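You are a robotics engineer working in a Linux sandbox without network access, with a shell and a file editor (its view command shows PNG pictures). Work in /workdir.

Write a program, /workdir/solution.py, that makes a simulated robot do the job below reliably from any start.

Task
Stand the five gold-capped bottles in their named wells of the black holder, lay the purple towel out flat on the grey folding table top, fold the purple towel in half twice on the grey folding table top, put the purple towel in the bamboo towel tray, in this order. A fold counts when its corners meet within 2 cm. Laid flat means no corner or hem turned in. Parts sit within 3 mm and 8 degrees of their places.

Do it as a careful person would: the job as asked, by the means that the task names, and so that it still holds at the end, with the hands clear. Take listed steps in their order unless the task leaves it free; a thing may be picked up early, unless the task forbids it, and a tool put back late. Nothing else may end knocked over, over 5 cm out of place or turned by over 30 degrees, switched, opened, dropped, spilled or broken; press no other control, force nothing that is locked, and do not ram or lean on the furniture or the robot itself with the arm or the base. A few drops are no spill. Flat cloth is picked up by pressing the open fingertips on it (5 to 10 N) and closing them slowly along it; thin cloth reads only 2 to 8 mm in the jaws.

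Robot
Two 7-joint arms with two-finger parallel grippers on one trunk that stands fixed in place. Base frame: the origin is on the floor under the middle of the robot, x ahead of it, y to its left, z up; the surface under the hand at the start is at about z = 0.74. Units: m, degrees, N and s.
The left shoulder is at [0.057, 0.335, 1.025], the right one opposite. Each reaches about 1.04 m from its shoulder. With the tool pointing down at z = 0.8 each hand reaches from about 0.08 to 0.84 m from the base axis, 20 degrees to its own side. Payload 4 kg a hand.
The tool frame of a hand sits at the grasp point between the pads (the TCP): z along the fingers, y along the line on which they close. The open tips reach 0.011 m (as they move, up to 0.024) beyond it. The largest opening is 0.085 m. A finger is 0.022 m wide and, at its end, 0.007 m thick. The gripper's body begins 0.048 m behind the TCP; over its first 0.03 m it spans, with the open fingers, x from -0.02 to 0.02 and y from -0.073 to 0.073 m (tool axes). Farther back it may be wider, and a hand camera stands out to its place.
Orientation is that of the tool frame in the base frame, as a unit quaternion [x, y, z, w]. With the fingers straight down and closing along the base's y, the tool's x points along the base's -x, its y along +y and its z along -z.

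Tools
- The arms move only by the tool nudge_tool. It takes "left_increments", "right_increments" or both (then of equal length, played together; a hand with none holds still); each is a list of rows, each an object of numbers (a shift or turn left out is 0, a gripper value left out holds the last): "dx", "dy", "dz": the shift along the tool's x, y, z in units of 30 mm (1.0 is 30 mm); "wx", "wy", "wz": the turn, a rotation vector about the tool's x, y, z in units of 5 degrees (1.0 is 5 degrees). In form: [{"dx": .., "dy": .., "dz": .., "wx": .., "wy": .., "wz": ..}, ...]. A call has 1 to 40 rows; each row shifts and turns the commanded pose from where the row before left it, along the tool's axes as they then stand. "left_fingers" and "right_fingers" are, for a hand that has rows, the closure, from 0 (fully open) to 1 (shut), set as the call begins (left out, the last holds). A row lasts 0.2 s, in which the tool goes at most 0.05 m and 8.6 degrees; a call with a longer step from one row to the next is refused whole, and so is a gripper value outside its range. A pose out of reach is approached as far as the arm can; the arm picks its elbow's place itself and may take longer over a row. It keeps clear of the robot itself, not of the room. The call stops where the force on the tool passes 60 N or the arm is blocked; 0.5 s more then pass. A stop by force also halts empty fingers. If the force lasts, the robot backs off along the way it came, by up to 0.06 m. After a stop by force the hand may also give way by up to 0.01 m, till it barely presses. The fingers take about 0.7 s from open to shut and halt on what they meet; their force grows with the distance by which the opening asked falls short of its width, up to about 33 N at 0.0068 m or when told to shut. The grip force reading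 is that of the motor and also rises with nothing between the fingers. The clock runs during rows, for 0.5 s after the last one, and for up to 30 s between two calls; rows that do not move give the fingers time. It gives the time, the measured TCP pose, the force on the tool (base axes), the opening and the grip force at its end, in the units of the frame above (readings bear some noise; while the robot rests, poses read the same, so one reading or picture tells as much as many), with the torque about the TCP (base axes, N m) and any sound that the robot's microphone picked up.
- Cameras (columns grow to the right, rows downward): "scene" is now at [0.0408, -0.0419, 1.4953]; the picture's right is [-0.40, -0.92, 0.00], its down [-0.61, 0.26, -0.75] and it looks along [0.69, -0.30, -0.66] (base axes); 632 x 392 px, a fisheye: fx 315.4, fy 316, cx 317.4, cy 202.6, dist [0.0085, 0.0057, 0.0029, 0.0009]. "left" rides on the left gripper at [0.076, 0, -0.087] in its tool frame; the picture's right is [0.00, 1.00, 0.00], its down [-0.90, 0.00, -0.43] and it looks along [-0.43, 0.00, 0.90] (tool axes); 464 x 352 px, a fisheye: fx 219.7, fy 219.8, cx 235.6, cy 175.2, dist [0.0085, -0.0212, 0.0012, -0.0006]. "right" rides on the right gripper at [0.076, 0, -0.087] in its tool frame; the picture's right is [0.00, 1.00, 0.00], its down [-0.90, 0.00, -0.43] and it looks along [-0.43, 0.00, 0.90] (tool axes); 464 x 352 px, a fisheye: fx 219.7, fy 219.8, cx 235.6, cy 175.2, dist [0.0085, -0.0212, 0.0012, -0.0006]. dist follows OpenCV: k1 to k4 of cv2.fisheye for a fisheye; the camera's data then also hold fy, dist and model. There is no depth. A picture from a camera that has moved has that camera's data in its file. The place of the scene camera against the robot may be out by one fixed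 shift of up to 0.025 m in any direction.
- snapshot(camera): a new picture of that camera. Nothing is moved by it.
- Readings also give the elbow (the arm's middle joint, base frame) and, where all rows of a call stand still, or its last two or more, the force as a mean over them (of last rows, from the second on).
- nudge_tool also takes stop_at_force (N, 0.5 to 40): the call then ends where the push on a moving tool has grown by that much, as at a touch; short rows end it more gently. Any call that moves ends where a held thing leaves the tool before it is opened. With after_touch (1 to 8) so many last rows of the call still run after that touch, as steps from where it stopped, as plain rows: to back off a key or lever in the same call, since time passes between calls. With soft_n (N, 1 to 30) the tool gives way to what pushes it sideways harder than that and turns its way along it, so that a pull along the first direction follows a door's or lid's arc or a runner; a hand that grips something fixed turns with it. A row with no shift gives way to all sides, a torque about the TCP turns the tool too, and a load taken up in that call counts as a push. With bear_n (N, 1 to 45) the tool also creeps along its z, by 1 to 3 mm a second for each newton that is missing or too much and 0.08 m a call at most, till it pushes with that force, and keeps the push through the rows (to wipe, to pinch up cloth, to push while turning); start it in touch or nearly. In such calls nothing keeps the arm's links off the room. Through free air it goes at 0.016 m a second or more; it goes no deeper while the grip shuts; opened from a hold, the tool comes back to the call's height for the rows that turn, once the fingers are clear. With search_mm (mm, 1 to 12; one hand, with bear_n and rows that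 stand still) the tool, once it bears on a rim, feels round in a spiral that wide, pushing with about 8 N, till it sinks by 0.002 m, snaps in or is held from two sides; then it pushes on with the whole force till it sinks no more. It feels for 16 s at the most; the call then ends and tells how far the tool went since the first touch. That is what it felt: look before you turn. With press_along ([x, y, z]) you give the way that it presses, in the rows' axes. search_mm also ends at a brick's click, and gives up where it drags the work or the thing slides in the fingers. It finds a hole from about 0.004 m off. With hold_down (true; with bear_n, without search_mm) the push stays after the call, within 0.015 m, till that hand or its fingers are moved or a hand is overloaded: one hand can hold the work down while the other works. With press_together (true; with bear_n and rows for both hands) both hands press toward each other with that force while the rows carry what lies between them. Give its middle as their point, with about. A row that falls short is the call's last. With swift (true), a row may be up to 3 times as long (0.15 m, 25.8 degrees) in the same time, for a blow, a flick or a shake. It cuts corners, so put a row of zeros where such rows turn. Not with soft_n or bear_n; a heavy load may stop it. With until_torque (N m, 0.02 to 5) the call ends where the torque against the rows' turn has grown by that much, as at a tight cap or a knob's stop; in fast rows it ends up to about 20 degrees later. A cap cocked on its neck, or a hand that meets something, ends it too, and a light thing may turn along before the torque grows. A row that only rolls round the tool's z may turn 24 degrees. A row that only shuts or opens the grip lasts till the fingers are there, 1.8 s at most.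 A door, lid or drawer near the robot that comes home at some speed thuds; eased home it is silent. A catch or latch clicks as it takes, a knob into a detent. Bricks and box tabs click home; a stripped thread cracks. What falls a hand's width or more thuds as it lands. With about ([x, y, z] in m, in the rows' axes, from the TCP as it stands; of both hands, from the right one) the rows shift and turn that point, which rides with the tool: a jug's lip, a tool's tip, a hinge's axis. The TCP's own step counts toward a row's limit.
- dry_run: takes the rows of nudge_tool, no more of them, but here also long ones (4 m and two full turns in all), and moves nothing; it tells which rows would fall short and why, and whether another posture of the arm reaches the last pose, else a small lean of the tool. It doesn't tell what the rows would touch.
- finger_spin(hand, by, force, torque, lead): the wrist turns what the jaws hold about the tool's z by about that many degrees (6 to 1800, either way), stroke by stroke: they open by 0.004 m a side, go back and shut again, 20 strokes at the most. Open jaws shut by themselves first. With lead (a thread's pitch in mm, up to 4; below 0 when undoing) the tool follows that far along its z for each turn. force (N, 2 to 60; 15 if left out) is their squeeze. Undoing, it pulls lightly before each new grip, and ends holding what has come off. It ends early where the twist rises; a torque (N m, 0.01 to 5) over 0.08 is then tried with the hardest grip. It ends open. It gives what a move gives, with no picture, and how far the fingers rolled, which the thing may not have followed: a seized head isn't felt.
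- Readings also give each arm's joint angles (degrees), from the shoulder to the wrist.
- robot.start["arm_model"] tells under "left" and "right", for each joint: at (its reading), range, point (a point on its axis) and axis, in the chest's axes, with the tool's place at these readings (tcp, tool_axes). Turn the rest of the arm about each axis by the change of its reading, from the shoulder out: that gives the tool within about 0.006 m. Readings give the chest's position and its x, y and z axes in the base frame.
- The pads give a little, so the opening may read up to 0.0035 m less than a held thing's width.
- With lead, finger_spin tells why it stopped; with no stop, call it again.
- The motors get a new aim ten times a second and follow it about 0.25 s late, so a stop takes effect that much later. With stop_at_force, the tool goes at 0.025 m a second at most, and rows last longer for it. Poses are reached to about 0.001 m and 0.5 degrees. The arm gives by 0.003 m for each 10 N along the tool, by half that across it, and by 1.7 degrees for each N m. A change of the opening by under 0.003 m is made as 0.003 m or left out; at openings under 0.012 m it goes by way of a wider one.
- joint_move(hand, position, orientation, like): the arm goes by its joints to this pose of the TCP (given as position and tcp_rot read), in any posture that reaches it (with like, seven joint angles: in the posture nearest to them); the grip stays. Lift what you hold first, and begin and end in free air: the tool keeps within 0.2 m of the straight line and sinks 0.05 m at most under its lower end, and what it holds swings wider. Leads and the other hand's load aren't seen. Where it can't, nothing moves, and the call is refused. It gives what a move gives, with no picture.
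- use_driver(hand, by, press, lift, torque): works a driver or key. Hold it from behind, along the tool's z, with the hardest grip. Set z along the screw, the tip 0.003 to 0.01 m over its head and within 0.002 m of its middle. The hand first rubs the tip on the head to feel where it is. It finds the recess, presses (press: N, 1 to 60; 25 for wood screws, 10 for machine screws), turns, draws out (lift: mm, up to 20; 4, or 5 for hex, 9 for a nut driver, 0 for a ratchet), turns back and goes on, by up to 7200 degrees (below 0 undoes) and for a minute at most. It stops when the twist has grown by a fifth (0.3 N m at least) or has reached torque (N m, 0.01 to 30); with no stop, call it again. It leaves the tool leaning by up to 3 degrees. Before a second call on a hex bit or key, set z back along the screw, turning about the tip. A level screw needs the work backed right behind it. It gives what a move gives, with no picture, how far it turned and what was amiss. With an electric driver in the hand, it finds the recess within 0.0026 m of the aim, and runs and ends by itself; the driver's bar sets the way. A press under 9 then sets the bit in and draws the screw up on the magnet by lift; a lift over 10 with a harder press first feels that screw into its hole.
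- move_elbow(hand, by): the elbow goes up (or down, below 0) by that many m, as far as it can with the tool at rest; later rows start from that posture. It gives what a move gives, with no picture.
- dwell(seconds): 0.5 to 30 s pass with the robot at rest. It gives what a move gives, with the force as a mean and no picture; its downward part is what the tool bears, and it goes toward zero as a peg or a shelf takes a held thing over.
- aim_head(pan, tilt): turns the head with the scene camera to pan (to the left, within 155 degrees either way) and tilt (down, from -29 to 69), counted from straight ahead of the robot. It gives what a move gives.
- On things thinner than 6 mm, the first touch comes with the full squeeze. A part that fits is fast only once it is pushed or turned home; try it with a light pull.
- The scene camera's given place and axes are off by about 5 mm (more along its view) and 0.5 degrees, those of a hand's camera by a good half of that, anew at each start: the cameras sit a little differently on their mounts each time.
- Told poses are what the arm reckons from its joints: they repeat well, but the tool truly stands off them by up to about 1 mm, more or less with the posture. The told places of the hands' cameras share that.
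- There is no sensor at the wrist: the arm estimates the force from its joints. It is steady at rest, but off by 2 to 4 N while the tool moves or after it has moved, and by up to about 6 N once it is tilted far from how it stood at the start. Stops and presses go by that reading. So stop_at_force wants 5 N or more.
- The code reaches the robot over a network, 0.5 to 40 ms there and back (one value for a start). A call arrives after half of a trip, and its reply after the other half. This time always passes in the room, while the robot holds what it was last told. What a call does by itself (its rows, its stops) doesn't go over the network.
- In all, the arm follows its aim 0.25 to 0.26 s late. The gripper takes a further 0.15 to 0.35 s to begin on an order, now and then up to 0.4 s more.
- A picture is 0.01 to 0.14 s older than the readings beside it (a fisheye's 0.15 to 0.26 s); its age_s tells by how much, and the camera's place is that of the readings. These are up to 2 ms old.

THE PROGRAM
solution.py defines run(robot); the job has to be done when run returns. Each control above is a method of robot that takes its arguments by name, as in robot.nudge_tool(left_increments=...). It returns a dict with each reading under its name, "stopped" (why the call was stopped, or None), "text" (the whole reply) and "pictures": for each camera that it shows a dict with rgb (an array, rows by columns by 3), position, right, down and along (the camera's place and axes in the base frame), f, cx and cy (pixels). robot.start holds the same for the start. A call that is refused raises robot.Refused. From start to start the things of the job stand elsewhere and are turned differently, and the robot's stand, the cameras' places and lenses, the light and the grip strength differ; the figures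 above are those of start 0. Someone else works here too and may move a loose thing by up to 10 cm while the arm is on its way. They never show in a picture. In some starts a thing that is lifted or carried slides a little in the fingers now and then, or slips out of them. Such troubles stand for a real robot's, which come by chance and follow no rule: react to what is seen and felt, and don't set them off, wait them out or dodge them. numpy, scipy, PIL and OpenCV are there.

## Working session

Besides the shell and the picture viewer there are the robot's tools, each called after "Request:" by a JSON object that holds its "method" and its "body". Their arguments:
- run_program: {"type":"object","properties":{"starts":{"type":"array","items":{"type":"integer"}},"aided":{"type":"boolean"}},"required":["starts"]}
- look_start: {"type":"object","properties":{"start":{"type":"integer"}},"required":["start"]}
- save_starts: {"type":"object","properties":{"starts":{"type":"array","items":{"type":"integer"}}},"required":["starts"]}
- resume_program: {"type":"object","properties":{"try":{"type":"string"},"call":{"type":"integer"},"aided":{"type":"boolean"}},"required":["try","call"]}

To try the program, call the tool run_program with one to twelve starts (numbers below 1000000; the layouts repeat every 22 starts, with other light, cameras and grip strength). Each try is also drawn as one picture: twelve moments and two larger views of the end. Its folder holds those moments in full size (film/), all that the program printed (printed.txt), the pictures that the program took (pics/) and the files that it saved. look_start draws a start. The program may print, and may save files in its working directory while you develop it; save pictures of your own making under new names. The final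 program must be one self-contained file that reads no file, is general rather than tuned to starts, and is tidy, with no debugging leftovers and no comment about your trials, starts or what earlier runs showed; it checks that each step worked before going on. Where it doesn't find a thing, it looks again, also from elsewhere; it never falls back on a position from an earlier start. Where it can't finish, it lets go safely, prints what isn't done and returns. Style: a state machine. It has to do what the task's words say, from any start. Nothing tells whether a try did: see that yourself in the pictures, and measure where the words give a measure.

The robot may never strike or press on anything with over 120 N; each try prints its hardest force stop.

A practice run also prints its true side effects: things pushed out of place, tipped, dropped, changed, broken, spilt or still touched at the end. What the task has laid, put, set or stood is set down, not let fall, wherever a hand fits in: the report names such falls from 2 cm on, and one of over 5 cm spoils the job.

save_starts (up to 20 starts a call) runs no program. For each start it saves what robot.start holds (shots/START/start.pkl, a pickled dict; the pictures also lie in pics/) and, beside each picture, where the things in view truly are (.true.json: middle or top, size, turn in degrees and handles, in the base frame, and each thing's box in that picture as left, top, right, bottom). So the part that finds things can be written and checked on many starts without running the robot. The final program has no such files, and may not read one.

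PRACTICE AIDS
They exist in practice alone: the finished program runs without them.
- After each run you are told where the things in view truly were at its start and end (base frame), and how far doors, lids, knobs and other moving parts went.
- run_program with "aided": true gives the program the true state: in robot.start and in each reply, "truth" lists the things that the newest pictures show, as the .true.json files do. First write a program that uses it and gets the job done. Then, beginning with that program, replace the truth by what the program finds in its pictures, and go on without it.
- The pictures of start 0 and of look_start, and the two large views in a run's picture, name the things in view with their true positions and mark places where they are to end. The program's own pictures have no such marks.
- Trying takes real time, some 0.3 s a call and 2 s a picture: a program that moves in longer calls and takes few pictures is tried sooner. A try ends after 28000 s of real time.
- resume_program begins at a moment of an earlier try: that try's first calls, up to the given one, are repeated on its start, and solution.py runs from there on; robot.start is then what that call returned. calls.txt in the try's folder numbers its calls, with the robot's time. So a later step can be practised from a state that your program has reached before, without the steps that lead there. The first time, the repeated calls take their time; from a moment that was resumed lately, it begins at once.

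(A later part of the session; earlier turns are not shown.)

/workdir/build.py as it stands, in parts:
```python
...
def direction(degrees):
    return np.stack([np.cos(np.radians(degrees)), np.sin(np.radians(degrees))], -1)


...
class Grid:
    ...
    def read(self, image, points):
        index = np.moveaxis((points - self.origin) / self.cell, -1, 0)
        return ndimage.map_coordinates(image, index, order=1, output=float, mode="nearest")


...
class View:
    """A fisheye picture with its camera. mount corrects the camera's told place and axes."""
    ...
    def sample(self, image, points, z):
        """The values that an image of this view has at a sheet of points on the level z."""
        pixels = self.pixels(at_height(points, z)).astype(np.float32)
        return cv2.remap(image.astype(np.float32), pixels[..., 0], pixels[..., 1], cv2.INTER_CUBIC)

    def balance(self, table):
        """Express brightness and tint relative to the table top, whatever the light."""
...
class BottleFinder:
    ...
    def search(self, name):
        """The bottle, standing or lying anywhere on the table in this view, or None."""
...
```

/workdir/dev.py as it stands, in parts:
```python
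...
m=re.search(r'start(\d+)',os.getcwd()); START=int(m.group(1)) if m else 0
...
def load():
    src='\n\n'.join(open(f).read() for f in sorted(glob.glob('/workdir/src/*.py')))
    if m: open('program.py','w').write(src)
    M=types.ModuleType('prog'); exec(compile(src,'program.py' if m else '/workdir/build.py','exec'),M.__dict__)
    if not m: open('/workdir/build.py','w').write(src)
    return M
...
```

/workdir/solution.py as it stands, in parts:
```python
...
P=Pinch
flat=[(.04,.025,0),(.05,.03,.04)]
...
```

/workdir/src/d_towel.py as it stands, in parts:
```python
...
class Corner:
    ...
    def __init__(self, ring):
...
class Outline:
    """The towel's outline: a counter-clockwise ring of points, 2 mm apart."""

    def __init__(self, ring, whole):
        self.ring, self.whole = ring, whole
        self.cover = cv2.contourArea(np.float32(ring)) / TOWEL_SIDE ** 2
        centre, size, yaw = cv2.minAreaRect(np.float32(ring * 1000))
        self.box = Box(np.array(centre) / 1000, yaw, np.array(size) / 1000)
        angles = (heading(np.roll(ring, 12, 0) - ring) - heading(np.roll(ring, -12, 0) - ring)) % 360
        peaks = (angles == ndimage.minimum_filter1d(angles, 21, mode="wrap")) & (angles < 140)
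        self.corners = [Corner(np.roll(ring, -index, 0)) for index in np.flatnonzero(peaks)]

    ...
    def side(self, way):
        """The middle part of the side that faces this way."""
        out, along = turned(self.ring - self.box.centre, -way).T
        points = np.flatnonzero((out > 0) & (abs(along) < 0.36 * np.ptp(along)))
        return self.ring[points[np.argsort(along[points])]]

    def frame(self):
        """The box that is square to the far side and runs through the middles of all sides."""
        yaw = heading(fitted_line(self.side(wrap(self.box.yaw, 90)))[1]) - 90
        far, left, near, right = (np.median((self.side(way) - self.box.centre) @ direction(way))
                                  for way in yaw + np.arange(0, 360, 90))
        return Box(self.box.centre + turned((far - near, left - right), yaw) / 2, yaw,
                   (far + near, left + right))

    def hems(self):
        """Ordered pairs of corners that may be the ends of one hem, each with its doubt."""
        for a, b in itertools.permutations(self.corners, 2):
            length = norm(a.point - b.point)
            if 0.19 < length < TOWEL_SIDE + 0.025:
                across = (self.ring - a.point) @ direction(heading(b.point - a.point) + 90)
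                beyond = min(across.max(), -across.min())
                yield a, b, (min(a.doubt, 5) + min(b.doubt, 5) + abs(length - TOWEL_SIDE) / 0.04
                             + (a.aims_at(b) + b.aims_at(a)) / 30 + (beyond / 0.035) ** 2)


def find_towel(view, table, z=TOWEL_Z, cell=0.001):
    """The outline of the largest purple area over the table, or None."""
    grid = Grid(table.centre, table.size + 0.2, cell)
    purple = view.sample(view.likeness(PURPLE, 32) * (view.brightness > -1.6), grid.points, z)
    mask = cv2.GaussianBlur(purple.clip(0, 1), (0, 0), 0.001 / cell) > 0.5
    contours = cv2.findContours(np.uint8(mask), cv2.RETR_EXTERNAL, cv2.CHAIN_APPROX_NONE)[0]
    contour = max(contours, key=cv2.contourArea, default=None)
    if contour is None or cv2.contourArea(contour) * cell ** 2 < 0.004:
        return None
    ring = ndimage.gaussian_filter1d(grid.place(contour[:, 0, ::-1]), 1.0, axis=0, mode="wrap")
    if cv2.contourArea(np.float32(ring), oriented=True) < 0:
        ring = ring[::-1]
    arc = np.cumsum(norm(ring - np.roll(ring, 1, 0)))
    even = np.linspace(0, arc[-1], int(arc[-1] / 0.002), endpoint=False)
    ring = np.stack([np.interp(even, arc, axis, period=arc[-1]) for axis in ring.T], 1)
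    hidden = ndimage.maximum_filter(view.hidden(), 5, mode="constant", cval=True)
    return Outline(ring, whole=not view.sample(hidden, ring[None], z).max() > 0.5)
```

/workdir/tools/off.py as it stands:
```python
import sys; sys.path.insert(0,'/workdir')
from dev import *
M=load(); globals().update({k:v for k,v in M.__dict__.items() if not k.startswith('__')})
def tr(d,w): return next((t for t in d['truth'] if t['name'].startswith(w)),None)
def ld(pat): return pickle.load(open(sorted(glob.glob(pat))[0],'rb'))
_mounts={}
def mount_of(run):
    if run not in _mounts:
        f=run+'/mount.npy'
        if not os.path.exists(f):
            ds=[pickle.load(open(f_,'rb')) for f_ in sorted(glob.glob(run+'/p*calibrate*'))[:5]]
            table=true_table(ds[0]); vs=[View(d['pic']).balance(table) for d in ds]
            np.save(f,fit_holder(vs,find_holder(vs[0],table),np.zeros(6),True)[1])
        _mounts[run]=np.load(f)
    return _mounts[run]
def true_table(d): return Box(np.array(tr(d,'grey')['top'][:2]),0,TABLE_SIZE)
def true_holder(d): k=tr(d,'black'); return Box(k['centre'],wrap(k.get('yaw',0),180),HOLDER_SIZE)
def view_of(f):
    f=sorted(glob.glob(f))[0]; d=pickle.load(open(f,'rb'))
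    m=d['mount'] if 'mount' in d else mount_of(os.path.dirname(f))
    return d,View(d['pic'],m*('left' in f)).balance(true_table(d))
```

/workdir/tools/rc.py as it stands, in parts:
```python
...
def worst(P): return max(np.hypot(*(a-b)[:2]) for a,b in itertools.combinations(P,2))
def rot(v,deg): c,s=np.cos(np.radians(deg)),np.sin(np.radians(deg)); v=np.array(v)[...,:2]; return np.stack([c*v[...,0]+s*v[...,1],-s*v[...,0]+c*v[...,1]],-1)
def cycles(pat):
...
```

View /workdir/v/a.png

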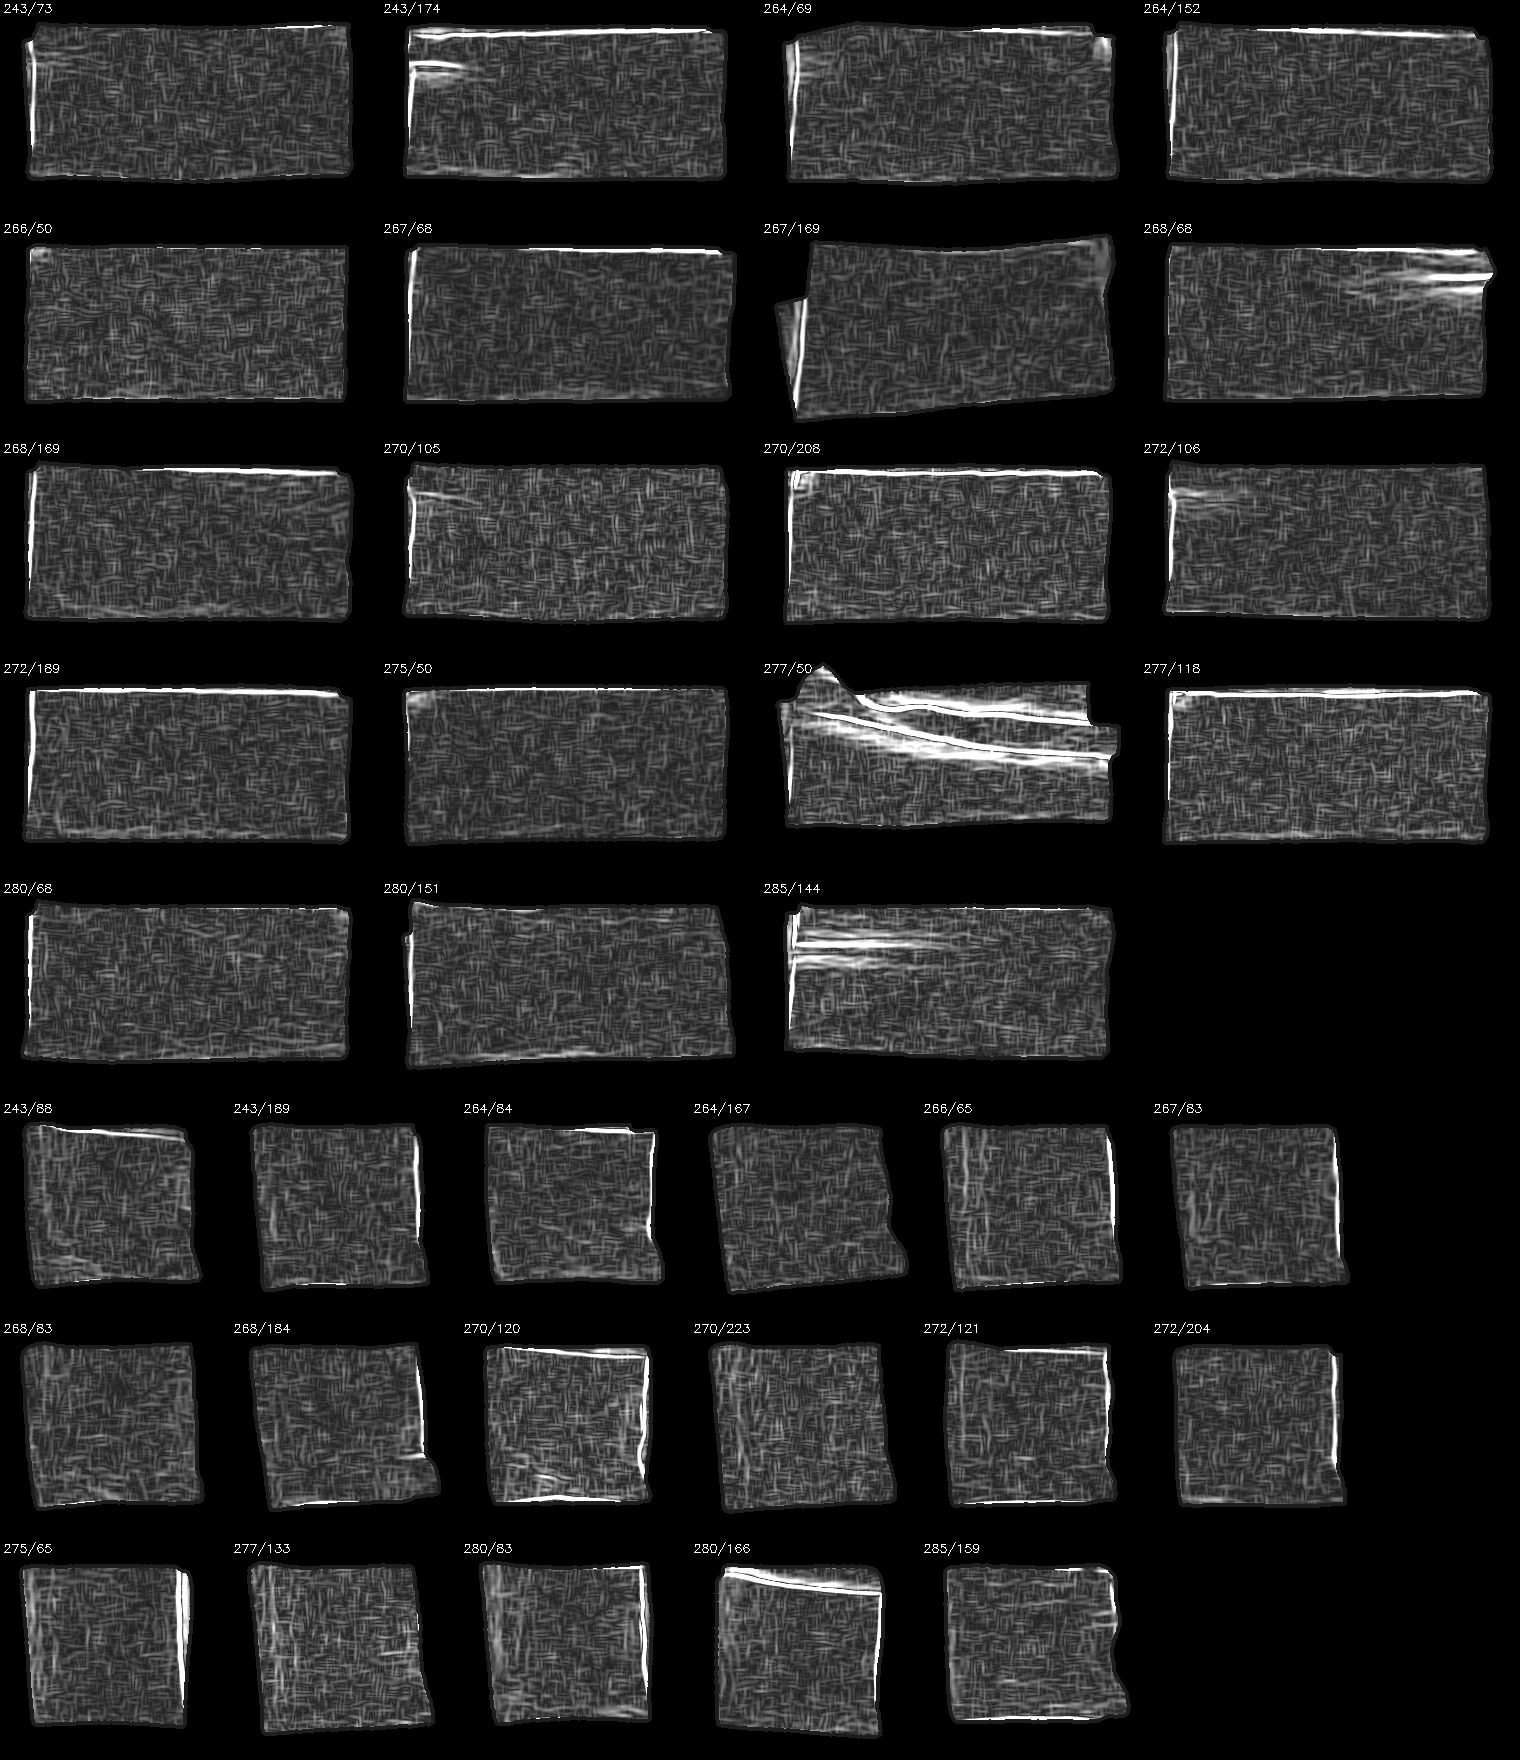

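```bash
cd /workdir && ls runs/029_start243/pics | head -8; python - <<'E'
import pickle,glob
for f in sorted(glob.glob('/workdir/runs/029_start243/p0[012]*.pkl')):
    r=pickle.load(open(f,'rb'))['r']; print(f[-28:],r['left_position'],r['left_joint angles'])
E
python - <<'E'
p='/workdir/src/d_towel.py'; s=open(p).read()
s=s.replace('''    def __init__(self, ring, whole):
        self.ring, self.whole = ring, whole
''','''    def __init__(self, ring, view, z):
        self.ring, self.view, self.z = ring, view, z
        hidden = ndimage.maximum_filter(view.hidden(), 5, mode="constant", cval=True)
        self.whole = not view.sample(hidden, ring[None], z).max() > 0.5
''')
s=s.replace('''    hidden = ndimage.maximum_filter(view.hidden(), 5, mode="constant", cval=True)
    return Outline(ring, whole=not view.sample(hidden, ring[None], z).max() > 0.5)''','''    return Outline(ring, view, z)''')
s=s.replace('''    def hems(self):''','''    def rim(self, way, end, nearest=0.008, farthest=0.03):
        """The points of the side facing one way that lie so far from the side facing another."""
        along = (self.side(end) @ direction(end)).mean() - self.ring @ direction(end)
        facing = (self.ring - self.box.centre) @ direction(way) > 0
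        return self.ring[facing & (along > nearest) & (along < farthest)]

    def reach(self, way, end):
        """How far the towel extends one way, near its side that faces another way."""
        return np.max(self.rim(way, end) @ direction(way), initial=-1.0)

    def length(self, way, end):
        return self.reach(way, end) + self.reach(way + 180, end)

    def recess(self, way, end, deepest, nearest=0.014, farthest=0.055):
        """How far in from a side the hem of an upper layer shows as a line; 0 without a line."""
        rim = self.rim(way, end, nearest, farthest)
        if len(rim) < 5:
            return deepest
        depths = np.arange(-0.005, deepest + 0.005, 0.001)
        points = rim[np.argsort(rim @ direction(end)), None] - depths[:, None] * direction(way)
        brightness = self.view.sample(self.view.brightness, points, self.z)
        line = abs(ndimage.gaussian_filter(brightness, (2.0, 1.2), order=(0, 1))) > 0.021
        return np.median((depths * (line & (depths > 0.004) & (depths < deepest))).max(1))

    def hems(self):''')
open(p,'w').write(s)
E
cat > tools/t8.py <<'E'
from off import *
import glob,re
from rc import cycles,f,worst,rot
ST={'f1':('check_first_fold',.748),'f2':('check_second_fold',.753),'tr':('check_tray',.758)}
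def outline(r):
    st,z=ST[r['kind']]; fn=sorted(x for x in glob.glob(r['dir']+f'/p*_{st}_left.pkl') if int(re.search(r'/p(\d+)_',x).group(1))<=r['n'])[-1]
    d=pickle.load(open(fn,'rb')); t=true_table(d); return find_towel(View(d['pic'],d.get('mount',np.zeros(6))).balance(t),t,z)
out={k:[] for k in ST}; m=lambda *a: f(np.array(a)*1e3)
for c in cycles(sys.argv[1]):
    if 'f1' not in c: continue
    o=outline(c['f1']); y=o.frame().yaw; P=c['f1']['P']; flat=np.array(c['f1a']['flat'])
    over=[o.reach(y,y+e)-flat[i]@direction(y) for e,i in((90,0),(-90,3))]
    out['f1'].append(f"{max(np.hypot(*(P[1]-P[0])[:2]),np.hypot(*(P[2]-P[3])[:2])):3.0f} {c['f1']['start']}/{c['f1']['n']} B-A {f(rot(P[1]-P[0],y))} C-D {f(rot(P[2]-P[3],y))} | over {m(*over)} len {m(o.length(y,y+90),o.length(y,y-90),o.length(y+90,y))} recess {m(o.recess(y,y+90,.028),o.recess(y,y-90,.028))} mid {m(o.recess(y,y+90,.08,.11,.2))} left {m(o.recess(y+90,y,.04))}")
    for k in('f2','tr'):
        if k not in c: continue
        q=outline(c[k]); w=y if k=='f2' else q.frame().yaw; P=c[k]['P']; Q=rot(P,w)
        out[k].append(f"{worst(P):3.0f} {c[k]['start']}/{c[k]['n']} {f(Q[:3]-Q[3]):30s} true recess {f([Q[:,0].max()-Q[0,0],Q[0,1]-Q[:,1].min()]):8s} | recess {m(q.recess(w,w-90,.07),q.recess(w-90,w,.07)):8s} len {m(q.length(w,w-90),q.length(w-90,w))}"+(f" over {m(q.reach(w,w-90)-o.reach(w,w-90),q.reach(w-90,w)-o.reach(w-90,w))}" if k=='f2' else ''))
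for k in out: print(k); print('\n'.join(sorted(out[k])))
E
cd tools && python t8.py 029
```

```text
000_left.json
000_left.png
000_right.json
000_right.png
000_scene.json
000_scene.png
004_scene.json
004_scene.png
art243/p003_survey_scene.pkl [0.3638, 0.3919, 1.0202] [119.0, -13.9, 122.9, 103.4, 10.8, 78.9, 40.7]
t243/p005_calibrate_left.pkl [0.5118, 0.2357, 1.0063] [157.9, -23.2, 134.5, 92.8, 20.1, 65.9, -27.9]
t243/p007_calibrate_left.pkl [0.5026, 0.3407, 0.8555] [149.1, -32.8, 142.6, 110.5, 30.6, 40.2, -24.3]
t243/p009_calibrate_left.pkl [0.5013, 0.1606, 0.8556] [169.5, -39.3, 133.1, 104.5, 42.6, 48.9, -56.9]
t243/p011_calibrate_left.pkl [0.5681, 0.287, 0.8552] [142.7, -60.0, 107.0, 91.1, 54.6, 70.6, 46.2]
t243/p013_calibrate_left.pkl [0.6342, 0.2622, 0.8556] [156.4, -72.4, 98.1, 66.2, 66.0, 93.4, 128.7]
015_find_work_spot_scene.pkl [0.3634, 0.3778, 1.0197] [109.9, -25.6, 97.3, 103.9, 22.0, 83.1, 21.1]
/p022_look_at_towel_left.pkl [0.5705, -0.0454, 1.1171] [39.5, 40.1, 3.9, 36.2, 1.4, 93.1, -36.6]
f1
  8 268/68 B-A [3,-4] C-D [-8,0] | over [-5,7] len [160,154,331] recess [0,10] mid [4] left [0]
 11 266/50 B-A [0,-11] C-D [-2,-7] | over [1,-1] len [160,157,322] recess [0,0] mid [0] left [0]
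 13 272/106 B-A [10,-8] C-D [1,-2] | over [9,-1] len [156,158,323] recess [0,0] mid [0] left [9]
 13 272/189 B-A [-2,-10] C-D [-11,-7] | over [0,1] len [157,158,328] recess [5,8] mid [6] left [8]
 13 275/50 B-A [-5,-13] C-D [-5,-8] | over [1,-1] len [159,156,327] recess [0,0] mid [5] left [4]
 14 243/174 B-A [-12,-8] C-D [-8,-7] | over [15,3] len [155,156,323] recess [13,7] mid [8] left [0]
 15 267/68 B-A [3,-13] C-D [-8,-13] | over [-5,3] len [160,156,333] recess [0,7] mid [5] left [7]
 16 268/169 B-A [7,-14] C-D [-8,-6] | over [-3,5] len [160,156,329] recess [0,8] mid [5] left [9]
 16 270/105 B-A [13,-10] C-D [-3,-7] | over [10,2] len [156,157,325] recess [0,0] mid [0] left [10]
 16 277/118 B-A [-8,-14] C-D [-6,-7] | over [0,-1] len [158,157,327] recess [8,8] mid [12] left [7]
 17 280/68 B-A [13,-11] C-D [-9,-4] | over [4,-2] len [161,157,328] recess [0,4] mid [0] left [7]
 17 285/144 B-A [7,-16] C-D [-3,-11] | over [6,0] len [150,156,332] recess [0,0] mid [0] left [12]
 19 264/152 B-A [9,-17] C-D [-12,-8] | over [3,0] len [161,157,328] recess [0,0] mid [8] left [13]
 21 264/69 B-A [4,-15] C-D [-18,-10] | over [-6,10] len [152,158,333] recess [0,0] mid [0] left [15]
 21 270/208 B-A [-9,-19] C-D [-7,-9] | over [-1,-2] len [158,157,328] recess [6,9] mid [10] left [7]
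 23 243/73 B-A [16,-16] C-D [-4,-9] | over [22,-2] len [159,156,330] recess [0,4] mid [0] left [10]
 37 280/151 B-A [34,-13] C-D [0,-3] | over [29,4] len [171,155,322] recess [0,0] mid [0] left [8]
 63 277/50 B-A [35,-53] C-D [-47,-18] | over [28,-1] len [164,142,314] recess [5,0] mid [73] left [0]
 73 267/169 B-A [64,-36] C-D [26,-28] | over [43,30] len [182,163,308] recess [0,0] mid [0] left [0]
f2
 14 268/184 [[-9,-5],[-3,-14],[-9,-7]]     true recess [9,9]    | recess [0,6]    len [160,172] over [5,-1]
 14 280/83 [[-13,-3],[-5,-13],[-6,-8]]    true recess [13,11]  | recess [4,11]   len [161,171] over [-2,2]
 16 267/83 [[-5,-5],[-3,-11],[-9,-13]]    true recess [5,8]    | recess [0,6]    len [162,169] over [4,-7]
 16 272/204 [[-4,6],[-9,-9],[-11,-8]]      true recess [4,15]   | recess [0,9]    len [163,170] over [4,0]
 17 243/189 [[-1,-4],[-5,-16],[-8,-7]]     true recess [1,12]   | recess [0,8]    len [164,172] over [8,7]
 17 272/121 [[-10,-6],[4,-17],[1,-3]]      true recess [13,10]  | recess [8,6]    len [162,165] over [5,10]
 17 285/159 [[-14,-3],[0,-13],[-3,-10]]    true recess [14,10]  | recess [5,6]    len [159,174] over [5,2]
 21 270/120 [[-16,-2],[3,-11],[-3,-7]]     true recess [19,9]   | recess [13,8]   len [161,169] over [5,1]
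 21 275/65 [[-6,-6],[-9,-19],[-3,-9]]     true recess [6,13]   | recess [0,16]   len [165,173] over [0,7]
 24 264/84 [[-23,-8],[-15,-16],[-15,-15]] true recess [23,8]   | recess [9,5]    len [161,174] over [-3,-3]
 27 277/133 [[-6,-22],[-13,-24],[-6,-7]]   true recess [6,2]    | recess [0,0]    len [165,168] over [1,15]
 29 268/83 [[-9,-20],[-7,-28],[-2,-2]]    true recess [9,8]    | recess [0,0]    len [162,174] over [2,14]
 31 270/223 [[-5,-29],[-10,-29],[-7,-8]]   true recess [5,0]    | recess [0,0]    len [163,172] over [2,16]
 32 266/65 [[-3,-25],[-3,-32],[-1,-8]]    true recess [3,7]    | recess [0,7]    len [161,174] over [2,24]
 34 280/166 [[-28,-19],[1,-26],[0,-3]]     true recess [30,7]   | recess [28,5]   len [174,170] over [4,16]
 36 264/167 [[-12,-32],[-5,-35],[-11,-8]]  true recess [12,4]   | recess [0,0]    len [159,174] over [-1,20]
 38 243/88 [[-24,-30],[-4,-32],[-1,-11]]  true recess [24,3]   | recess [6,0]    len [159,171] over [0,18]
tr
 14 280/102 [[-7,6],[-3,-7],[-4,-1]]       true recess [7,13]   | recess [0,12]   len [162,166]
 14 285/178 [[-8,0],[0,-12],[-4,-10]]      true recess [8,12]   | recess [7,10]   len [162,167]
 16 267/102 [[1,4],[-2,-7],[-9,-8]]        true recess [0,12]   | recess [0,12]   len [164,164]
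 17 272/140 [[-3,12],[6,-2],[2,0]]         true recess [9,15]   | recess [7,14]   len [162,164]
 18 275/82 [[1,6],[-7,-10],[-1,-3]]       true recess [0,16]   | recess [0,17]   len [164,166]
 18 277/152 [[3,-6],[-10,-13],[-4,3]]      true recess [0,7]    | recess [0,8]    len [165,162]
 19 243/107 [[-18,-7],[-2,-11],[-4,5]]     true recess [18,5]   | recess [13,7]   len [160,162]
 19 270/139 [[-14,5],[2,-5],[-3,-3]]       true recess [16,10]  | recess [14,10]  len [162,162]
 20 272/223 [[1,14],[-6,-1],[-10,-3]]      true recess [0,17]   | recess [0,14]   len [163,160]
 21 264/103 [[-20,-5],[-11,-13],[-15,-15]] true recess [20,9]   | recess [11,8]   len [168,167]
 21 270/242 [[1,-13],[-9,-19],[-6,-4]]     true recess [0,5]    | recess [0,6]    len [163,164]
 24 268/203 [[-3,24],[-2,14],[-9,15]]      true recess [3,24]   | recess [0,19]   len [160,156]
 26 266/84 [[2,-14],[-1,-23],[-1,3]]      true recess [0,9]    | recess [0,12]   len [163,170]
 26 268/102 [[-5,-12],[-5,-25],[0,-1]]     true recess [5,13]   | recess [0,10]   len [162,171]
 26 280/185 [[-20,-4],[2,-18],[2,-2]]      true recess [22,14]  | recess [24,13]  len [171,169]
 27 243/208 [[-2,27],[-7,14],[-10,18]]     true recess [2,27]   | recess [0,21]   len [164,160]
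 27 264/186 [[-5,-16],[-1,-27],[-11,-6]]   true recess [5,11]   | recess [0,9]    len [160,170]
```

```bash
cd /workdir; ls; wc -l src/* dev.py exp.py exp2.py solution.py; cat dev.py; cat exp2.py; cat solution.py
```

```text
__pycache__
build.py
cam.py
counter.txt
dev.py
exp.py
exp2.py
lib0.py
lib1.py
pics
runs
shots
solution.py
src
start0
tools
v
  398 src/a_base.py
  140 src/b_things.py
  138 src/c_bottles.py
  118 src/d_towel.py
  102 src/e_plans.py
  325 src/m_job.py
  259 src/n_towel.py
   42 src/z_end.py
   71 dev.py
   21 exp.py
  119 exp2.py
   21 solution.py
 1754 total
"""dev-only: a proxy round the robot that logs calls and saves pictures with the truth"""
import os,re,time,pickle,glob,types,sys,traceback
import numpy as np, cv2
m=re.search(r'start(\d+)',os.getcwd()); START=int(m.group(1)) if m else 0
LOG=open('log.txt','a') if m else sys.stdout
def rnd(x):
    if isinstance(x,(np.ndarray,float,np.floating)): return np.round(np.asarray(x,float),4).tolist()
    if isinstance(x,(list,tuple)): return [rnd(v) for v in x]
    if isinstance(x,dict): return {k:rnd(v) for k,v in x.items()}
    return x
def log(*a): print(*map(rnd,a),file=LOG,flush=True)
mm=lambda v: np.round(np.array(v)*1000).astype(int).tolist()
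def load():
    src='\n\n'.join(open(f).read() for f in sorted(glob.glob('/workdir/src/*.py')))
    if m: open('program.py','w').write(src)
    M=types.ModuleType('prog'); exec(compile(src,'program.py' if m else '/workdir/build.py','exec'),M.__dict__)
    if not m: open('/workdir/build.py','w').write(src)
    return M
class Proxy:
    def __init__(s,r):
        s._r=r; s.start=r.start; s.Refused=r.Refused; s.n=0; s.truth={}; s.last=r.start; s.t0=time.time(); s.tag=''; s.J=None; s.hook=None; s._take(r.start)
    def _take(s,reply):
        for t in reply.get('truth') or []: s.truth[t['name']]=t
    def thing(s,word):
        for n,t in s.truth.items():
            if n.startswith(word): return t
    def towel(s,tag='',o=(0,0,0)):
        t=s.thing('purple towel')
        if t: log(f'[{s.n}]',tag,'towel',mm(np.array(t['own_corners'])-o),'top',t['top_z'],'open',t['lies_open'])
    def show(s,h,tag=''):
        l=s.last
        log(f'[{s.n} t={l["t"]:.0f} real={time.time()-s.t0:.0f}]',tag,h,l[h+'_position'],'F',l[h+'_force'],'w',l[h+'_grip_width'],'q',[round(x) for x in l[h+'_joint angles']])
    def __getattr__(s,name):
        f=getattr(s._r,name)
        def call(*a,**k):
            try: r=f(*a,**k)
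            except s.Refused as e:
                log(f'[{s.n}] REFUSED',name,str(e)[:300]); raise
            s.n+=1; s._take(r)
            if 'left_position' in r: s.last=r
            if name=='snapshot':
                cam=k.get('camera') or a[0]; p=r['pictures'][cam]
                pickle.dump({**({'mount':s.J.mount} if s.J is not None and s.J.mount.any() else {}),'pic':p,'truth':list(s.truth.values()),'r':{k:v for k,v in s.last.items() if k not in('pictures','truth')}},open(f'p{s.n:03d}_{s.tag}_{cam}.pkl','wb'))
            if s.hook and name=='nudge_tool': s.hook(k,r)
            if name=='dry_run':
                bad=[x for x in r if 'would fall short' in x]
                if bad: log(f'[{s.n}] DRY',str({x:r[x] for x in bad})[:250])
            else:
                short=[l for l in r.get('text','').split('\n') if 'short' in l or 'sound' in l.lower() or 'heard' in l.lower()]
                if r.get('stopped') or short: log(f'[{s.n}] STOP',r.get('stopped'),short)
            return r
        return call
def trace(M,R,extra=None):
    """log every state with the truth"""
    import functools,builtins
    M.__dict__['print']=lambda *a: (log('PRINT',*a),builtins.print(*a))
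    def wrapf(n,f):
        @functools.wraps(f)
        def g(self,*a,**k):
            R.tag=n; R.J=self; log(f'[{R.n} t={R.last["t"]:.0f} real={time.time()-R.t0:.0f}] >',n,getattr(self,'bottle_name','') or '')
            try: return f(self,*a,**k)
            except (M.Setback,R.Refused): raise
            except Exception: log(traceback.format_exc()); raise
            finally:
                if extra: extra(self,n)
        return g
    import inspect
    src=inspect.getsource if False else None
    for n in STATES:
        if hasattr(M.Job,n): setattr(M.Job,n,wrapf(n,getattr(M.Job,n)))
STATES='survey calibrate check_wells find_bottles pick_bottle insert_bottle pick_up_fallen stand_up_fallen recover finish find_work_spot look_at_towel shake_out spread tow fold_once check_first_fold fold_twice check_second_fold stow check_tray'.split()
"""dev-only: cycles of fold / fold / transfer / unfold with variants, recorded to rec.jsonl"""
from exp import *
import json,itertools
from types import SimpleNamespace as NS
g=M.__dict__; globals().update({k:g[k] for k in 'LEFT RIGHT HANDS SIDE Box Grip Pinch direction heading turned wrap unit norm strain usable_yaws SIDE_LEANS TABLE_Z TOWEL_Z TOWEL_SIDE TRAY_FLOOR_Z TRAY_SIZE YAW_MIDDLE YAW_SPAN Setback shifted pose_at within_reach hem_grips corner_grips'.split()})
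def plan_fold(hand,pinch,point,inward,goal_of,h,turn,tilt,drag,apex=.11,outward=None):
    phases=np.linspace(0,np.pi,9)[1:]
    yaws=[y for y in usable_yaws(hand,inward+90,180) if abs(y+turn-SIDE[hand]*YAW_MIDDLE)<=YAW_SPAN]
    for lean,yaw in itertools.product(SIDE_LEANS,sorted(yaws,key=abs,reverse=True)):
        grip=Grip(pinch,point,inward,yaw,lean); goal=goal_of(grip.held); way=goal-grip.held; way=way-drag*unit(way); arc=[]
        for ph,part in zip(phases,(1-np.cos(phases))/2):
            z=.01+(h+drag/3-.01)*part+apex*np.sin(ph)
            arc.append(grip.carrying(grip.held+way*part,TABLE_Z+z,yaw+turn*part,pinch.tilt+(tilt-pinch.tilt)*part))
        arc.append(grip.carrying(goal,TABLE_Z+h,yaw+turn,tilt))
        if grip.fits(hand) and not any(strain(hand,p) for p in arc): return grip,arc,goal
def plan_drag(hand,v,point,inward,length,tray):
    pinch=v.pinch; e=tray.yaw+90*round((inward+180-tray.yaw)/90)
    yaws=sorted(usable_yaws(hand,inward+90,180),key=lambda y:abs(abs(y)-YAW_MIDDLE))
    for lean,yaw in itertools.product(SIDE_LEANS,yaws):
        grip=Grip(pinch,point,inward,yaw,lean); depth=norm(grip.held-point)
        entry=tray.centre-(TRAY_SIZE/2+.03)*direction(e); end=tray.centre+(length/2-depth+v.ahead)*direction(e)
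        d=norm(entry-grip.held)/3; B=np.array([grip.held,grip.held-d*direction(inward),entry-d*direction(e),entry]); t=np.linspace(0,1,11)[:,None]
        P=(1-t)**3*B[0]+3*t*(1-t)**2*B[1]+3*t*t*(1-t)*B[2]+t**3*B[3]
        T=(1-t)**2*(B[1]-B[0])+2*t*(1-t)*(B[2]-B[1])+t*t*(B[3]-B[2])
        base=wrap(e-inward-180)*t[:,0]; turn=base+v.steer*(wrap(heading(T)-inward-180)-base)
        z=TABLE_Z+np.interp(t[:,0],[0,v.rise,1],[.025,v.run,v.h])
        path=[grip.carrying(p,zz,yaw+a,pinch.tilt) for p,zz,a in zip(P,z,turn)][1:]
        path+=[grip.carrying(end-v.slope*direction(e),TABLE_Z+v.h,yaw+turn[-1],pinch.tilt),grip.carrying(end,TRAY_FLOOR_Z+v.end,yaw+turn[-1],pinch.tilt)]
        ok=all(abs(p[3]-SIDE[hand]*YAW_MIDDLE)<=YAW_SPAN+15 for p in path)
        if ok and grip.fits(hand) and not strain(hand,path[-1]): return abs(lean),hand,grip,path,e
class X(M.Job):
    limit=300
    def T(s): return np.array(s.robot.thing('purple')['own_corners'])
    def rec(s,kind,**k):
        k.update(kind=kind,n=s.robot.n,t=s.robot.last['t'],T=s.T(),order=getattr(s,'order',None),start=START)
        open('rec.jsonl','a').write(json.dumps(rnd(k),default=lambda o:o.__dict__ if hasattr(o,'__dict__') else o.tolist())+'\n')
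    def pick(s,what):
        s.count=getattr(s,'count',{}); k=s.count[what]=s.count.get(what,-1)+1
        names=list(s.VARS[what]); name=names[(s.index*s.stride+k)%len(names)]
        v=NS(name=name,**{**s.BASE[what],**s.VARS[what][name]}); log('   variant',what,name); return v
    def look_at_towel(s):
        if s.robot.last['t']>s.limit: return None
        r=super().look_at_towel(); s.rec('look',cover=s.towel.cover,next=r.__name__); return r
    def plan_first_fold(s,corners):
        ahead=wrap(s.towel.box.yaw,90); local=Box(corners.mean(0),ahead,0).local(corners)
        if abs(ahead)>15 or s.clearance(corners).min()<.03: return None
        v=s.v1=s.pick('f1'); plan={}; s.flat=np.array([corners[np.argmax(local@w)] for w in((1,1),(-1,1),(-1,-1),(1,-1))])
        ex=direction(ahead); left=direction(ahead+90)
        for hand in HANDS:
            side=SIDE[hand]; near,far=(corners[np.argmax(local@(way,side))] for way in(-1,1)); ey=-side*left
            goal=lambda held: far+(v.dx-(held-near)@ex)*ex+((held-near)@ey-v.stretch)*ey+v.shift*left
            plan[hand]=plan_fold(hand,v.pinch,near+v.b*ey+v.a*ex,ahead-side*v.theta,goal,v.h,side*v.turn,v.tilt,v.drag,v.apex)
        return plan if all(plan.values()) else None
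    def fold_once(s):
        v=s.v1; ahead=wrap(s.towel.box.yaw,90); s.last_cover=None
        c=s.T()[:,:2]; c=c-c.mean(0); s.order=[int(np.argmax(c@w)) for w in((1,1),(-1,1),(-1,-1),(1,-1))]
        s.rec('f1a',v=v.name,flat=s.flat,ahead=ahead,goal=[p[2] for p in s.plan.values()],lean=[p[0].side_lean for p in s.plan.values()])
        s.pinch({h:p[0] for h,p in s.plan.items()})
        s.arms.move({h:p[1] for h,p in s.plan.items()},step=v.step,rest=2)
        s.rec('f1held',w=[s.arms.opening(h) for h in HANDS])
        if s.film: s.scene()
        s.arms.set_opening(HANDS,v.open); s.rec('f1open')
        s.arms.move({h:[shifted(s.arms.pose[h],turned((f,SIDE[h]*o),ahead),u) for f,o,u in v.comb] for h in HANDS},step=v.combstep,lean_freely=True)
        s.towel_centre=s.towel_centre+TOWEL_SIDE/4*direction(ahead)
        return s.check_first_fold
    def check_first_fold(s):
        s.measure_towel(.33,TOWEL_Z+.005); b=s.towel.frame(); s.rec('f1',v=s.v1.name,box=[b.centre,b.yaw,b.size])
        P=s.T()[s.order][:,:2]; s.folds=1
        return s.fold_twice if max(norm(P[0]-P[1]),norm(P[2]-P[3]))<s.go_on else s.unfold
    def fold_twice(s):
        v=s.v2=s.pick('f2'); box=s.towel.frame(); p=v.pinch
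        point=box.place(box.size*(.5,.5)-(v.from_far,0)); depth=p.inset+(p.opening-p.thickness)/2
        right=box.place(box.size*(.5,-.5)-(v.from_far,0)); L=TOWEL_SIDE+.008
        goal=lambda held: point+turned((v.dx,-(TOWEL_SIDE-depth+v.dy)),box.yaw)
        for tilt in v.tilts:
            plan=plan_fold(RIGHT,p,point,box.yaw-90,goal,v.h,0,tilt,v.drag,v.apex)
            if plan: break
        if not plan: raise Setback('out of reach')
        s.rec('f2a',v=v.name,point=point,goal=plan[2],yaw=box.yaw,lean=plan[0].side_lean,tilt=tilt)
        s.park([LEFT]); s.pinch({RIGHT:plan[0]}); s.arms.move({RIGHT:plan[1]},step=.02,rest=2); s.rec('f2held',w=s.arms.opening(RIGHT))
        s.arms.set_opening([RIGHT],v.open)
        s.arms.move({RIGHT:[shifted(s.arms.pose[RIGHT],f*direction(box.yaw-90),u) for f,u in v.comb]},step=.008,lean_freely=True)
        s.towel_centre=box.place((0,-TOWEL_SIDE/4)); return s.check_second_fold
    def check_second_fold(s):
        s.measure_towel(.25,TOWEL_Z+.01); b=s.towel.frame(); s.rec('f2',v=s.v2.name,box=[b.centre,b.yaw,b.size]); s.folds=2
        return s.stow if .14<b.size.min() and b.size.max()<.21 else s.unfold
    def stow(s):
        v=s.v3=s.pick('tr'); box=s.towel.frame()
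        plans=[plan_drag(h,v,box.place((v.x,box.size[1]/2)),box.yaw-90,box.size[1],s.tray) for h in HANDS]
        plans=[p for p in plans if p]
        if not plans: log('NO PLAN for drag'); return s.unfold
        lean,hand,grip,path,e=min(plans,key=lambda p:p[0])
        s.rec('tra',v=v.name,hand=hand,lean=lean,tray=[s.tray.centre,s.tray.yaw],true_tray=s.robot.thing('bamboo'))
        s.park(set(HANDS)-{hand}); s.pinch({hand:grip}); s.rec('trheld',w=s.arms.opening(hand))
        s.arms.move({hand:path[:-2]},step=v.step,lean_freely=True); s.rec('trentry')
        if s.film: s.scene()
        s.arms.move({hand:path[-2:]},step=v.step,lean_freely=True,rest=2); s.rec('trend')
        s.arms.set_opening([hand],v.open)
        s.arms.move({hand:[shifted(s.arms.pose[hand],f*direction(e),u) for f,u in v.comb]},step=.01,lean_freely=True)
        s.towel_centre=s.tray.centre; return s.check_tray
    def check_tray(s):
        s.measure_towel(.25,TRAY_FLOOR_Z+.013); b=s.towel.frame(); s.rec('tr',v=s.v3.name,box=[b.centre,b.yaw,b.size],true_tray=s.robot.thing('bamboo'))
        return s.unfold
    def unfold(s):
        if s.robot.last['t']>s.limit: return None
        v=s.pick('un'); box=s.towel.frame(); s.rec('una',v=v.name,folds=s.folds); s.last_cover=None; s.idle_spreads=0
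        free=lambda pts: np.ones(len(pts))
        C=lambda side: NS(point=box.place(box.size*(.5,side/2)-(v.back,side*v.back)),inward=box.yaw-side*135,doubt=0)
        if s.folds==1:
            cost,s.plan=hem_grips({h:C(SIDE[h]) for h in HANDS},free,v.pinch)
            return s.spread if s.plan else s.look_at_towel
        old=g['corner_grips']; g['corner_grips']=lambda h,c,cl: old(h,c,free,v.pinch); s.towel.corners=[C(-1)]
        try: return s.shake_out()
        finally: g['corner_grips']=old
def go(robot,starts,BASE,VARS,limit,film=False,stride=1,go_on=.04):
    R,extra=setup(robot); STATES.append('unfold'); M.Job=X; M.MAX_VISITS=60
    X.check_wells=lambda s: s.find_work_spot
    X.BASE,X.VARS,X.limit,X.index,X.film,X.stride,X.go_on=BASE,VARS,limit,starts.index(START) if START in starts else 0,film,stride,go_on
    trace(M,R,extra); M.run(R)
import sys
sys.path.insert(0,'/workdir')
from exp2 import *
P=Pinch
flat=[(.04,.025,0),(.05,.03,.04)]
BASE=dict(f1=dict(pinch=P(.042,.015,4,.004),theta=45,a=0,b=0,turn=90,tilt=0,h=.02,drag=0,apex=.11,dx=-.008,stretch=.008,shift=-.01,open=.04,comb=[(.03,.015,.04)],step=.02,combstep=.012),
 f2=dict(pinch=P(.045,.019,8,.008),from_far=.07,dx=-.002,dy=-.003,tilts=(0,),h=.035,open=.03,comb=[(.06,.012)],drag=0,apex=.11),
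 tr=dict(pinch=P(.07,.03,8,.014),x=0,ahead=.006,steer=1,h=.055,run=.04,rise=.3,slope=.07,end=.02,step=.015,open=.07,comb=[(0,.06)]),
 un=dict(pinch=P(.03,.032,0,.004),back=.0))
VARS=dict(f1=dict(
  flatcomb=dict(open=.022,comb=flat),
  drag=dict(open=.022,comb=flat,drag=.04,h=.022),
  high=dict(h=.045,dx=-.02,drag=.03,comb=[(.03,.02,.01),(.03,.02,.04)]),
  small=dict(pinch=P(.03,.01,4,.004),open=.022,comb=flat,drag=.04,h=.022,stretch=.004),
  side75=dict(pinch=P(.036,.013,4,.004),theta=75,a=.004,turn=130,open=.022,comb=[(.015,.04,0),(.02,.05,.04)],drag=.03,stretch=.004),
  straight=dict(pinch=P(.036,.013,4,.004),theta=0,b=.05,turn=0,h=.025,open=.025,comb=[(.05,0,.005),(.06,0,.04)],drag=.03,stretch=0)),
 f2=dict(base={},drag=dict(drag=.035),base2={},drag2=dict(drag=.035)),
 tr=dict(base={},nosteer=dict(steer=0),small=dict(pinch=P(.056,.022,8,.012),open=.06),high=dict(h=.085,run=.085,slope=.09,steer=.5)),
 un=dict(n30={},n40=dict(pinch=P(.04,.038,0,.004)),n22=dict(pinch=P(.022,.028,0,.004)),n30b={},n40b=dict(pinch=P(.04,.038,0,.004))))
def run(robot):
    go(robot,[243,264,266,267,268,270,272,275,277,280,283,285],BASE,VARS,limit=int(os.environ.get("LIMIT",480)),film=True)
```

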